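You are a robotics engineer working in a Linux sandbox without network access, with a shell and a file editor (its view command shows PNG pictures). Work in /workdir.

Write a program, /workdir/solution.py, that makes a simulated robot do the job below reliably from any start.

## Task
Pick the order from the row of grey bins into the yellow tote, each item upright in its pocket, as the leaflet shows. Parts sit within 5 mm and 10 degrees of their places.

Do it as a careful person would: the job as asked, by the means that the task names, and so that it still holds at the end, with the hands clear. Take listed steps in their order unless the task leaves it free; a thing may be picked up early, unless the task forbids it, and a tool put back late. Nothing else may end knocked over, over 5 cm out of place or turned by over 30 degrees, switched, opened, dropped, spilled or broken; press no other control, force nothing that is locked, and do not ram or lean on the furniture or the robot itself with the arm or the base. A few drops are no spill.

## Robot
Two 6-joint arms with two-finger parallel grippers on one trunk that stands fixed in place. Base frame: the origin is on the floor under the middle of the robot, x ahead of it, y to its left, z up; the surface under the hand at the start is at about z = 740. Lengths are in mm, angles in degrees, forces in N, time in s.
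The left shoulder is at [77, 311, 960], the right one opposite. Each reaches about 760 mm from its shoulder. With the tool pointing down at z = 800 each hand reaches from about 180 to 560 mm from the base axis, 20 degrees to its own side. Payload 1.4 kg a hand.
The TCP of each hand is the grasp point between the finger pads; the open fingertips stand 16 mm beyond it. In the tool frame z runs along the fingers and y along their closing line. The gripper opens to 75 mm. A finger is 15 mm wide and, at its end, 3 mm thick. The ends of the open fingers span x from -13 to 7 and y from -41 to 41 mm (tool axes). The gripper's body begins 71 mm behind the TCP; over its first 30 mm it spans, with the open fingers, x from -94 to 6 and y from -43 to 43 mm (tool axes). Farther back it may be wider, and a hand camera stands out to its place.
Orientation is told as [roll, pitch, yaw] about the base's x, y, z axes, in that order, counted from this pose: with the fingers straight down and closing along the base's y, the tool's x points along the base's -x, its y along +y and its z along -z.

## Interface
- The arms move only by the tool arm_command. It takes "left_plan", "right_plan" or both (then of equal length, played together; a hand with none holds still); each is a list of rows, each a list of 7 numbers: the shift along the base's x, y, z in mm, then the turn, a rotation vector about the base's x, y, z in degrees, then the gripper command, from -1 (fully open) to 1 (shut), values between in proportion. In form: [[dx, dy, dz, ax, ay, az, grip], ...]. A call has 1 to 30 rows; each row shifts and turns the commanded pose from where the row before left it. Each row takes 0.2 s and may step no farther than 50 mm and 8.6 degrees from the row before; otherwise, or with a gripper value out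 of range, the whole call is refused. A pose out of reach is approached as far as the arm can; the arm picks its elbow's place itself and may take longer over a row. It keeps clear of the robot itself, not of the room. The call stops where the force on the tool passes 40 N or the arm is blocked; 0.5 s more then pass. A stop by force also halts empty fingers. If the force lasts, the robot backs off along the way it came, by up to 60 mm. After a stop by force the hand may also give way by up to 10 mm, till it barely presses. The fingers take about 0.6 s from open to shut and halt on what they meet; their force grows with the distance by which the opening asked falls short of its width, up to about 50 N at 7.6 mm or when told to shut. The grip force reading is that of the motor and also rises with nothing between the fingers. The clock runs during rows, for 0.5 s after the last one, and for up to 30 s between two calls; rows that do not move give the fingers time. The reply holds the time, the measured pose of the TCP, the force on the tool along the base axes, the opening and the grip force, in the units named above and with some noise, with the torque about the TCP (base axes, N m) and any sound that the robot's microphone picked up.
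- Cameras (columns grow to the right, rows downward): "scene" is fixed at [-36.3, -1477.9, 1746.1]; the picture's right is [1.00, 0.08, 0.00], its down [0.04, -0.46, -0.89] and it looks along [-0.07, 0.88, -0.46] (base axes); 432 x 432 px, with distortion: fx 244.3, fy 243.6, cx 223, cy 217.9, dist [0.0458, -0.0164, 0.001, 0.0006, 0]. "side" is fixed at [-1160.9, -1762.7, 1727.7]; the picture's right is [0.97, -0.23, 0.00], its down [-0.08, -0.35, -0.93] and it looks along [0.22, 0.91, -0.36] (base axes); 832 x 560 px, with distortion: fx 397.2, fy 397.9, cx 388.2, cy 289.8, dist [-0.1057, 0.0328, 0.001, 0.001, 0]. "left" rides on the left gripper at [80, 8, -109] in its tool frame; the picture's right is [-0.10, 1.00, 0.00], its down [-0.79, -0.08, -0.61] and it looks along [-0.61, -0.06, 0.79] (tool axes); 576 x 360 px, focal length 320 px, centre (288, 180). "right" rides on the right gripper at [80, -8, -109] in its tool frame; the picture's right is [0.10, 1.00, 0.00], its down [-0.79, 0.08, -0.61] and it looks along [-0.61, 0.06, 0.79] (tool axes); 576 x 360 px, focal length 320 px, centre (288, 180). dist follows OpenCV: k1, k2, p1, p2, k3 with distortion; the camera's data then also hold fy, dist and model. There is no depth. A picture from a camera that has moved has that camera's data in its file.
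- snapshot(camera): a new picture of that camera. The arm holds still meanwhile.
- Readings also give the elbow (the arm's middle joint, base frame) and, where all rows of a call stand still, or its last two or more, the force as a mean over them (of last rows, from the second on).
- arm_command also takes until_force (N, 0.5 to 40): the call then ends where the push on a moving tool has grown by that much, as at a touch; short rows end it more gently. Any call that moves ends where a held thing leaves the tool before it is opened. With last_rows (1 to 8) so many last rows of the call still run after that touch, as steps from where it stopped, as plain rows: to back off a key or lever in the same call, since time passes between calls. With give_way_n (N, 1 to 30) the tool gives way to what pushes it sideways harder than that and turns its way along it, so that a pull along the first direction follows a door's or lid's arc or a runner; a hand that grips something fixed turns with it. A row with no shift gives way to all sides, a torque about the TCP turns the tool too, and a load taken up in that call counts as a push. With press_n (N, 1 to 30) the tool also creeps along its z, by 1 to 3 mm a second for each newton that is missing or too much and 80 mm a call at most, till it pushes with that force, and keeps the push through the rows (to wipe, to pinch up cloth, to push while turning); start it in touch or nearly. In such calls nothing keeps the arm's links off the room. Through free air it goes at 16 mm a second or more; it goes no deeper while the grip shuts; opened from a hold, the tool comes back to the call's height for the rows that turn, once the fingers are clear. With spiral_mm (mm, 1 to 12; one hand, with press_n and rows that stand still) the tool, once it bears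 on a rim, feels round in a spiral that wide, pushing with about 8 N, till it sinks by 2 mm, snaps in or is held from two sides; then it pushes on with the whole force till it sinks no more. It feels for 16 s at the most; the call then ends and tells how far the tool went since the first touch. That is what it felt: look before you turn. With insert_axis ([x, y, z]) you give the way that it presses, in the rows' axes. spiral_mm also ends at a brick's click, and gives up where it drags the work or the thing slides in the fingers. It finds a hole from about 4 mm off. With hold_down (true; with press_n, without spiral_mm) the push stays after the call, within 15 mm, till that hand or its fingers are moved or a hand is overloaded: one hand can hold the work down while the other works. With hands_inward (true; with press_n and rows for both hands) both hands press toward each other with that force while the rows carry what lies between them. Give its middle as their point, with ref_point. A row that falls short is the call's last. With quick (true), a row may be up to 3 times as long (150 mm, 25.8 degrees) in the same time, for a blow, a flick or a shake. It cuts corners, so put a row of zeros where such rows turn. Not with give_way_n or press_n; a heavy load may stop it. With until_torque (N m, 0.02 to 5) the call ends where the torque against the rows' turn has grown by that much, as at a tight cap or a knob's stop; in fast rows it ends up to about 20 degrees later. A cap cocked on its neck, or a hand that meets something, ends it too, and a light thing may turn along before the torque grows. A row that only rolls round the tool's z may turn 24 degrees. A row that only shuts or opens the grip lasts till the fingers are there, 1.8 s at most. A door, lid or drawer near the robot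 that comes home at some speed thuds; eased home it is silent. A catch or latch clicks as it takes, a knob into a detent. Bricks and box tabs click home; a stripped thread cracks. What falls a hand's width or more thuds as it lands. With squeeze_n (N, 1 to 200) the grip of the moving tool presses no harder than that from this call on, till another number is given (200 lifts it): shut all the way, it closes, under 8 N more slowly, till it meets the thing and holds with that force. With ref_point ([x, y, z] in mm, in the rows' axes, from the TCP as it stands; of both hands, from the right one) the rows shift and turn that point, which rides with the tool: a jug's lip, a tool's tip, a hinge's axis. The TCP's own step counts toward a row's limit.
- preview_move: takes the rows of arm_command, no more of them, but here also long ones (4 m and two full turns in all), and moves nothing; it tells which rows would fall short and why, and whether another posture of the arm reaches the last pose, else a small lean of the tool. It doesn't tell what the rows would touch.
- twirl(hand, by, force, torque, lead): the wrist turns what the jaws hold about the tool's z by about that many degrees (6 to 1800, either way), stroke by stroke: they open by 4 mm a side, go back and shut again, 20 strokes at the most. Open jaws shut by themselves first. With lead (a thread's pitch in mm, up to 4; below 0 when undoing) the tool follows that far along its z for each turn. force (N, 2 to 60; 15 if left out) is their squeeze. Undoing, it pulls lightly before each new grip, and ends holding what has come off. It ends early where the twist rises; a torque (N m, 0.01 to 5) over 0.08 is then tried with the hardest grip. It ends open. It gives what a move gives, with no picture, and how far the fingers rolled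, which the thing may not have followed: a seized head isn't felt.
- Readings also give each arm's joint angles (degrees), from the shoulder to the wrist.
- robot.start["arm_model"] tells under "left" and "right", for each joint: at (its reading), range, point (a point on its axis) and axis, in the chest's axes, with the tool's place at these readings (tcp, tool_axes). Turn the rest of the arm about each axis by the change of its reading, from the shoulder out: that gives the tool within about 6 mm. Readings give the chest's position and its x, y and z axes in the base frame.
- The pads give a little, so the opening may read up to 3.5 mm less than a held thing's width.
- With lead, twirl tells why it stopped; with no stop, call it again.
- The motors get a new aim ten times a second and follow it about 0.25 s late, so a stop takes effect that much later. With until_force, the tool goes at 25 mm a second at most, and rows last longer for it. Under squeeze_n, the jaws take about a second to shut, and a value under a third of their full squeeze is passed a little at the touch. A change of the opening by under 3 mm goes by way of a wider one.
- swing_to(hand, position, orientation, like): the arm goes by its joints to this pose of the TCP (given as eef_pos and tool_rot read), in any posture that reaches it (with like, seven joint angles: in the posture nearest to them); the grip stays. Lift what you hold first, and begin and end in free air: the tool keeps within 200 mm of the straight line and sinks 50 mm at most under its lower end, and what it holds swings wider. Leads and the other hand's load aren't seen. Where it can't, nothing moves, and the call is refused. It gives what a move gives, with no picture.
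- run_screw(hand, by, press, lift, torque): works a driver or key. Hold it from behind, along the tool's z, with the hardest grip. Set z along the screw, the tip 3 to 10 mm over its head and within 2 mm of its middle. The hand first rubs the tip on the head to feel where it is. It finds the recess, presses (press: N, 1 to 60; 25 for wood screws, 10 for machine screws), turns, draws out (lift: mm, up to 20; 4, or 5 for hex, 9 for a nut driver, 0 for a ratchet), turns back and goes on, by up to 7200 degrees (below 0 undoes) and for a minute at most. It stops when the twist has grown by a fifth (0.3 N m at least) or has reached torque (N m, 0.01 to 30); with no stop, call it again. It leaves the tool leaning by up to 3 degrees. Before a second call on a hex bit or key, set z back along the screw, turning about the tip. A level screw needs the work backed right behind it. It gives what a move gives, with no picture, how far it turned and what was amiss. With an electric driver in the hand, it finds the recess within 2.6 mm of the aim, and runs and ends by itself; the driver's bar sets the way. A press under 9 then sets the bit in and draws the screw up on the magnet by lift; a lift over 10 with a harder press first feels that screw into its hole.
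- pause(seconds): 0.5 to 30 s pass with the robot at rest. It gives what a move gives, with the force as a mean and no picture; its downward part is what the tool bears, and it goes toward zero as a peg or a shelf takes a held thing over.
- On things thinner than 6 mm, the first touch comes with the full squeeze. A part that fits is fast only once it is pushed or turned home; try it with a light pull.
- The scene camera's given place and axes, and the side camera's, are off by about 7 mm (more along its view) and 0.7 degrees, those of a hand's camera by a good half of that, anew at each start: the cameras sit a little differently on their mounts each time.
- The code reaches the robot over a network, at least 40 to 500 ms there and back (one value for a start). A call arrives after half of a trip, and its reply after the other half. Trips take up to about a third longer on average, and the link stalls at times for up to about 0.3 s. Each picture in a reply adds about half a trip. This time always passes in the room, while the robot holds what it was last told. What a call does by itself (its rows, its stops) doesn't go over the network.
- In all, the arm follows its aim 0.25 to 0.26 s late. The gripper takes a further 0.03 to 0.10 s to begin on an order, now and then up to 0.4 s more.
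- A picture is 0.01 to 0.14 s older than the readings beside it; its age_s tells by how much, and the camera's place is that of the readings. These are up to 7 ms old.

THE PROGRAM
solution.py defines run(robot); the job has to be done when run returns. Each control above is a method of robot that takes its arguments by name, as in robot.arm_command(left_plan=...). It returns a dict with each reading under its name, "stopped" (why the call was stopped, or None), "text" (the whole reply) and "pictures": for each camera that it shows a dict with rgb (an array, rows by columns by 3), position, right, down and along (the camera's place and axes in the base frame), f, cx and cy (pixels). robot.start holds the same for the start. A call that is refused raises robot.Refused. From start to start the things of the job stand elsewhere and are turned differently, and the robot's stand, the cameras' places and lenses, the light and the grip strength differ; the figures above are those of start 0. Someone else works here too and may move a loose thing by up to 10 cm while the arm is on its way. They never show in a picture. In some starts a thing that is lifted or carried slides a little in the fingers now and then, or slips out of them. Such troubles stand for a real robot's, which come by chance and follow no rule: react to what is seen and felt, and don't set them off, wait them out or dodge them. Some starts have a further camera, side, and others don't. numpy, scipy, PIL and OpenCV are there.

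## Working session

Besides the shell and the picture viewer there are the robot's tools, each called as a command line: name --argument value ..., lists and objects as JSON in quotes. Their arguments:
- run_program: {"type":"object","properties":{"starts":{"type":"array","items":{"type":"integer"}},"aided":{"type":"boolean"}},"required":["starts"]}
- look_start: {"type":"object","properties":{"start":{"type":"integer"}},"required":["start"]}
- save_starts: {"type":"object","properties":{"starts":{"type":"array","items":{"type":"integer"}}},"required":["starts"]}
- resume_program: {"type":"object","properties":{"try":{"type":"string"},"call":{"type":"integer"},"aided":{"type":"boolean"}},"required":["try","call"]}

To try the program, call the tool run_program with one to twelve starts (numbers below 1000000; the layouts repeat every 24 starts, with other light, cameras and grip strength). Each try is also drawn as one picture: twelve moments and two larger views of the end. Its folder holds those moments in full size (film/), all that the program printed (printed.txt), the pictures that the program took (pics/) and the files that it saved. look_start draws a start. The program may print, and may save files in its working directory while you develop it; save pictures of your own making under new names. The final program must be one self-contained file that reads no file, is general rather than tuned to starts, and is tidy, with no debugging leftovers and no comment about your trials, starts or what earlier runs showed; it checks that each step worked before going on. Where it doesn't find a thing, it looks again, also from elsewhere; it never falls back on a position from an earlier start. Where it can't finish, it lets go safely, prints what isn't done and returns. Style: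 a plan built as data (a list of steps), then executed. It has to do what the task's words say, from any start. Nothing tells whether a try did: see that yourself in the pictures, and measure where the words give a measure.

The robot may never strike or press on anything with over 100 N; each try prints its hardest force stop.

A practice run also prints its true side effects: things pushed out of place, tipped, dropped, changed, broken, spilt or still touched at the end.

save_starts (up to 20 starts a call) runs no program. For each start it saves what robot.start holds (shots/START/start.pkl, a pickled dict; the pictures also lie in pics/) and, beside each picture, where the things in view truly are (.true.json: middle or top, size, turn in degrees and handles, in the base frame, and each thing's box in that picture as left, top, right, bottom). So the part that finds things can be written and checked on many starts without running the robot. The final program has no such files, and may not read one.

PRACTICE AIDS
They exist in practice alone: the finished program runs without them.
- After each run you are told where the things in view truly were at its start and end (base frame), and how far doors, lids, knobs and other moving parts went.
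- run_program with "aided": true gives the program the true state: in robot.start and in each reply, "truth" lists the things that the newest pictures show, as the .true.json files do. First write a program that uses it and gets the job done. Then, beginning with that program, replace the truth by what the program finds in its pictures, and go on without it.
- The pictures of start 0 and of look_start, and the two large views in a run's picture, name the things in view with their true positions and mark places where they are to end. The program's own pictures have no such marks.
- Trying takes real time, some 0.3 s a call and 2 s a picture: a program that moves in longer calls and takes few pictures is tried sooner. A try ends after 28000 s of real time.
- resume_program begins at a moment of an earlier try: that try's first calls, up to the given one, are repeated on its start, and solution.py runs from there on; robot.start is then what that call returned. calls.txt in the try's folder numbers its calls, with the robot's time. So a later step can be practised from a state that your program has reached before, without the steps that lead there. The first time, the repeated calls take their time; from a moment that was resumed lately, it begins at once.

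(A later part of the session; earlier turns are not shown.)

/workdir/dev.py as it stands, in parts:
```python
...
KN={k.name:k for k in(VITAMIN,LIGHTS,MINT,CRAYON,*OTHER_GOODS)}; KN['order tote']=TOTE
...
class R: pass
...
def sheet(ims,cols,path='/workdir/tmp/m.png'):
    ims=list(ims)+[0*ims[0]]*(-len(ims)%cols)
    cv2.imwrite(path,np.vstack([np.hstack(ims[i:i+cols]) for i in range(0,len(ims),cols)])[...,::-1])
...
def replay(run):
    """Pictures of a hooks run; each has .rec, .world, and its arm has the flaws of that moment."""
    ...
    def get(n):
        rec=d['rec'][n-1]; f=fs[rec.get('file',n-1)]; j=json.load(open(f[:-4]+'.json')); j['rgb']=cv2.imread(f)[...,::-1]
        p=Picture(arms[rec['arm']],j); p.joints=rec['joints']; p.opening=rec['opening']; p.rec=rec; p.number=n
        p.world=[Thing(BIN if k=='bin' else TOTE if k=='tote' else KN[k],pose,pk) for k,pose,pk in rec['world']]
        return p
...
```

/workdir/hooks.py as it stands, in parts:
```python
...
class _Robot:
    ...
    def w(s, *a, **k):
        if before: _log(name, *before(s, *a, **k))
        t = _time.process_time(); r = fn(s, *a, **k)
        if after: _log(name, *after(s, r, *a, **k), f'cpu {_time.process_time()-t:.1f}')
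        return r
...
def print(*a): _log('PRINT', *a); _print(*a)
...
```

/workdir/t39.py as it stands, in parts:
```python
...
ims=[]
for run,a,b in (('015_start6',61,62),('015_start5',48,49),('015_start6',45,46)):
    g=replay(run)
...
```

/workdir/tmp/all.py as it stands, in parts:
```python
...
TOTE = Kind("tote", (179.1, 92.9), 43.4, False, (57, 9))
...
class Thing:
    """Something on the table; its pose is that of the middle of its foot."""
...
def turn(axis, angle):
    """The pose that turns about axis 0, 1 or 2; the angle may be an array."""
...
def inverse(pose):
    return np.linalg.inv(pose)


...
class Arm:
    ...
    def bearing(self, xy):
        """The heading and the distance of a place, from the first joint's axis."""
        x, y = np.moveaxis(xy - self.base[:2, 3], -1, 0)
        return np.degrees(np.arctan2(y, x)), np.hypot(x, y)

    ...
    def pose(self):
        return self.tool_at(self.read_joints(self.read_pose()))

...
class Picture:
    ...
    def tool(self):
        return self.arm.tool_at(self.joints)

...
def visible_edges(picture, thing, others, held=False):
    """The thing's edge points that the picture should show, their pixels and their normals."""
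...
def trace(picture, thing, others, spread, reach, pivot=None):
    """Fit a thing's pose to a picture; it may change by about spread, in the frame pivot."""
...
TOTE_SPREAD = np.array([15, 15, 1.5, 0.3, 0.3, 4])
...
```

```bash
cd /workdir && cat > t40.py <<'E'
from dev import *
g=replay('015_start6'); ims=[]
for n in (66,67):
    p=g(n); w=[t for t in p.world]; tote=w[0]
    if n==67: tote=g(66).world[0]
    w.append(Thing(KN[p.rec['hold'][0]],p.tool@inverse(p.rec['hold'][1])))
    f=trace(p,tote,w,TOTE_SPREAD,10); im=np.ascontiguousarray(np.clip(p.rgb*1.3,0,255).astype('u1'))
    pts,px,nn=visible_edges(p,Thing(TOTE,f.pose),w[1:])
    for q in px: cv2.circle(im,tuple(q.round().astype(int).tolist()),1,(255,0,255),-1)
    for q in f.sighting.found: cv2.circle(im,tuple(q.round().astype(int).tolist()),1,(0,255,255),-1)
    ims.append(im[::-1,::-1].copy()); print(f.match)
sheet(ims,2)
E
python3 t40.py
cat > t41.py <<'E'
from dev import *
# implied tool position error per picture vs direction of the last heading motion
rows=[]
for run in sys.argv[1:]:
    g=replay(run); tote=[t for t in g(25).world if t.kind is TOTE][0]; last={}
    for n in range(1,len(g.d['rec'])+1):
        r=g.d['rec'][n-1]; prev=last.get(r['arm']); last[r['arm']]=r['joints']
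        if prev is None or n<21 or not any(f[1]=='tote' for f in r['fits']): continue
        p=g(n); w=[t for t in p.world if t.kind is not TOTE]
        if r['hold']: w.append(Thing(KN[r['hold'][0]],p.tool@inverse(r['hold'][1])))
        f=trace(p,tote,w,np.array([6,6,3,.5,.5,1]),15)
        if f.sighting is None or len(f.sighting.points)<60 or f.match<0.8: continue
        e=(tote.pose@inverse(f.pose)@p.tool)[:3,3]-p.tool[:3,3]; h=p.arm.bearing(p.tool[:2,3])[0]; e=turn(2,-h)[:3,:3]@e
        rows.append([np.sign(r['joints'][0]-prev[0]),*e,r['fits'][-1][0]=='insert',abs(r['joints'][0]-prev[0])])
rows=np.array(rows)
for ins in (0,1):
  for s in (-1,1):
    m=rows[(rows[:,0]==s)&(rows[:,4]==ins)&(rows[:,5]>1)]; print(ins,s,len(m),'radial,tangential,z mean',m[:,1:4].mean(0),'sd',m[:,1:4].std(0),'max',abs(m[:,1:4]).max(0))
E
python3 t41.py 015_start{0,3,6,10,13,21}
```

```text
0.625
1.0
0 -1 32 radial,tangential,z mean [0.2 0.3 0.1] sd [0.4 1.1 0.6] max [1.7 3.5 1.3]
0 1 17 radial,tangential,z mean [0.3 0.6 0.7] sd [0.6 1.5 0.6] max [1.8 3.5 2. ]
1 -1 9 radial,tangential,z mean [0.1 1.5 0.2] sd [0.6 1.6 0.7] max [1.3 3.9 1.4]
1 1 12 radial,tangential,z mean [ 0.3  0.4 -0.2] sd [0.9 1.  0.5] max [1.7 2.5 1.1]
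```

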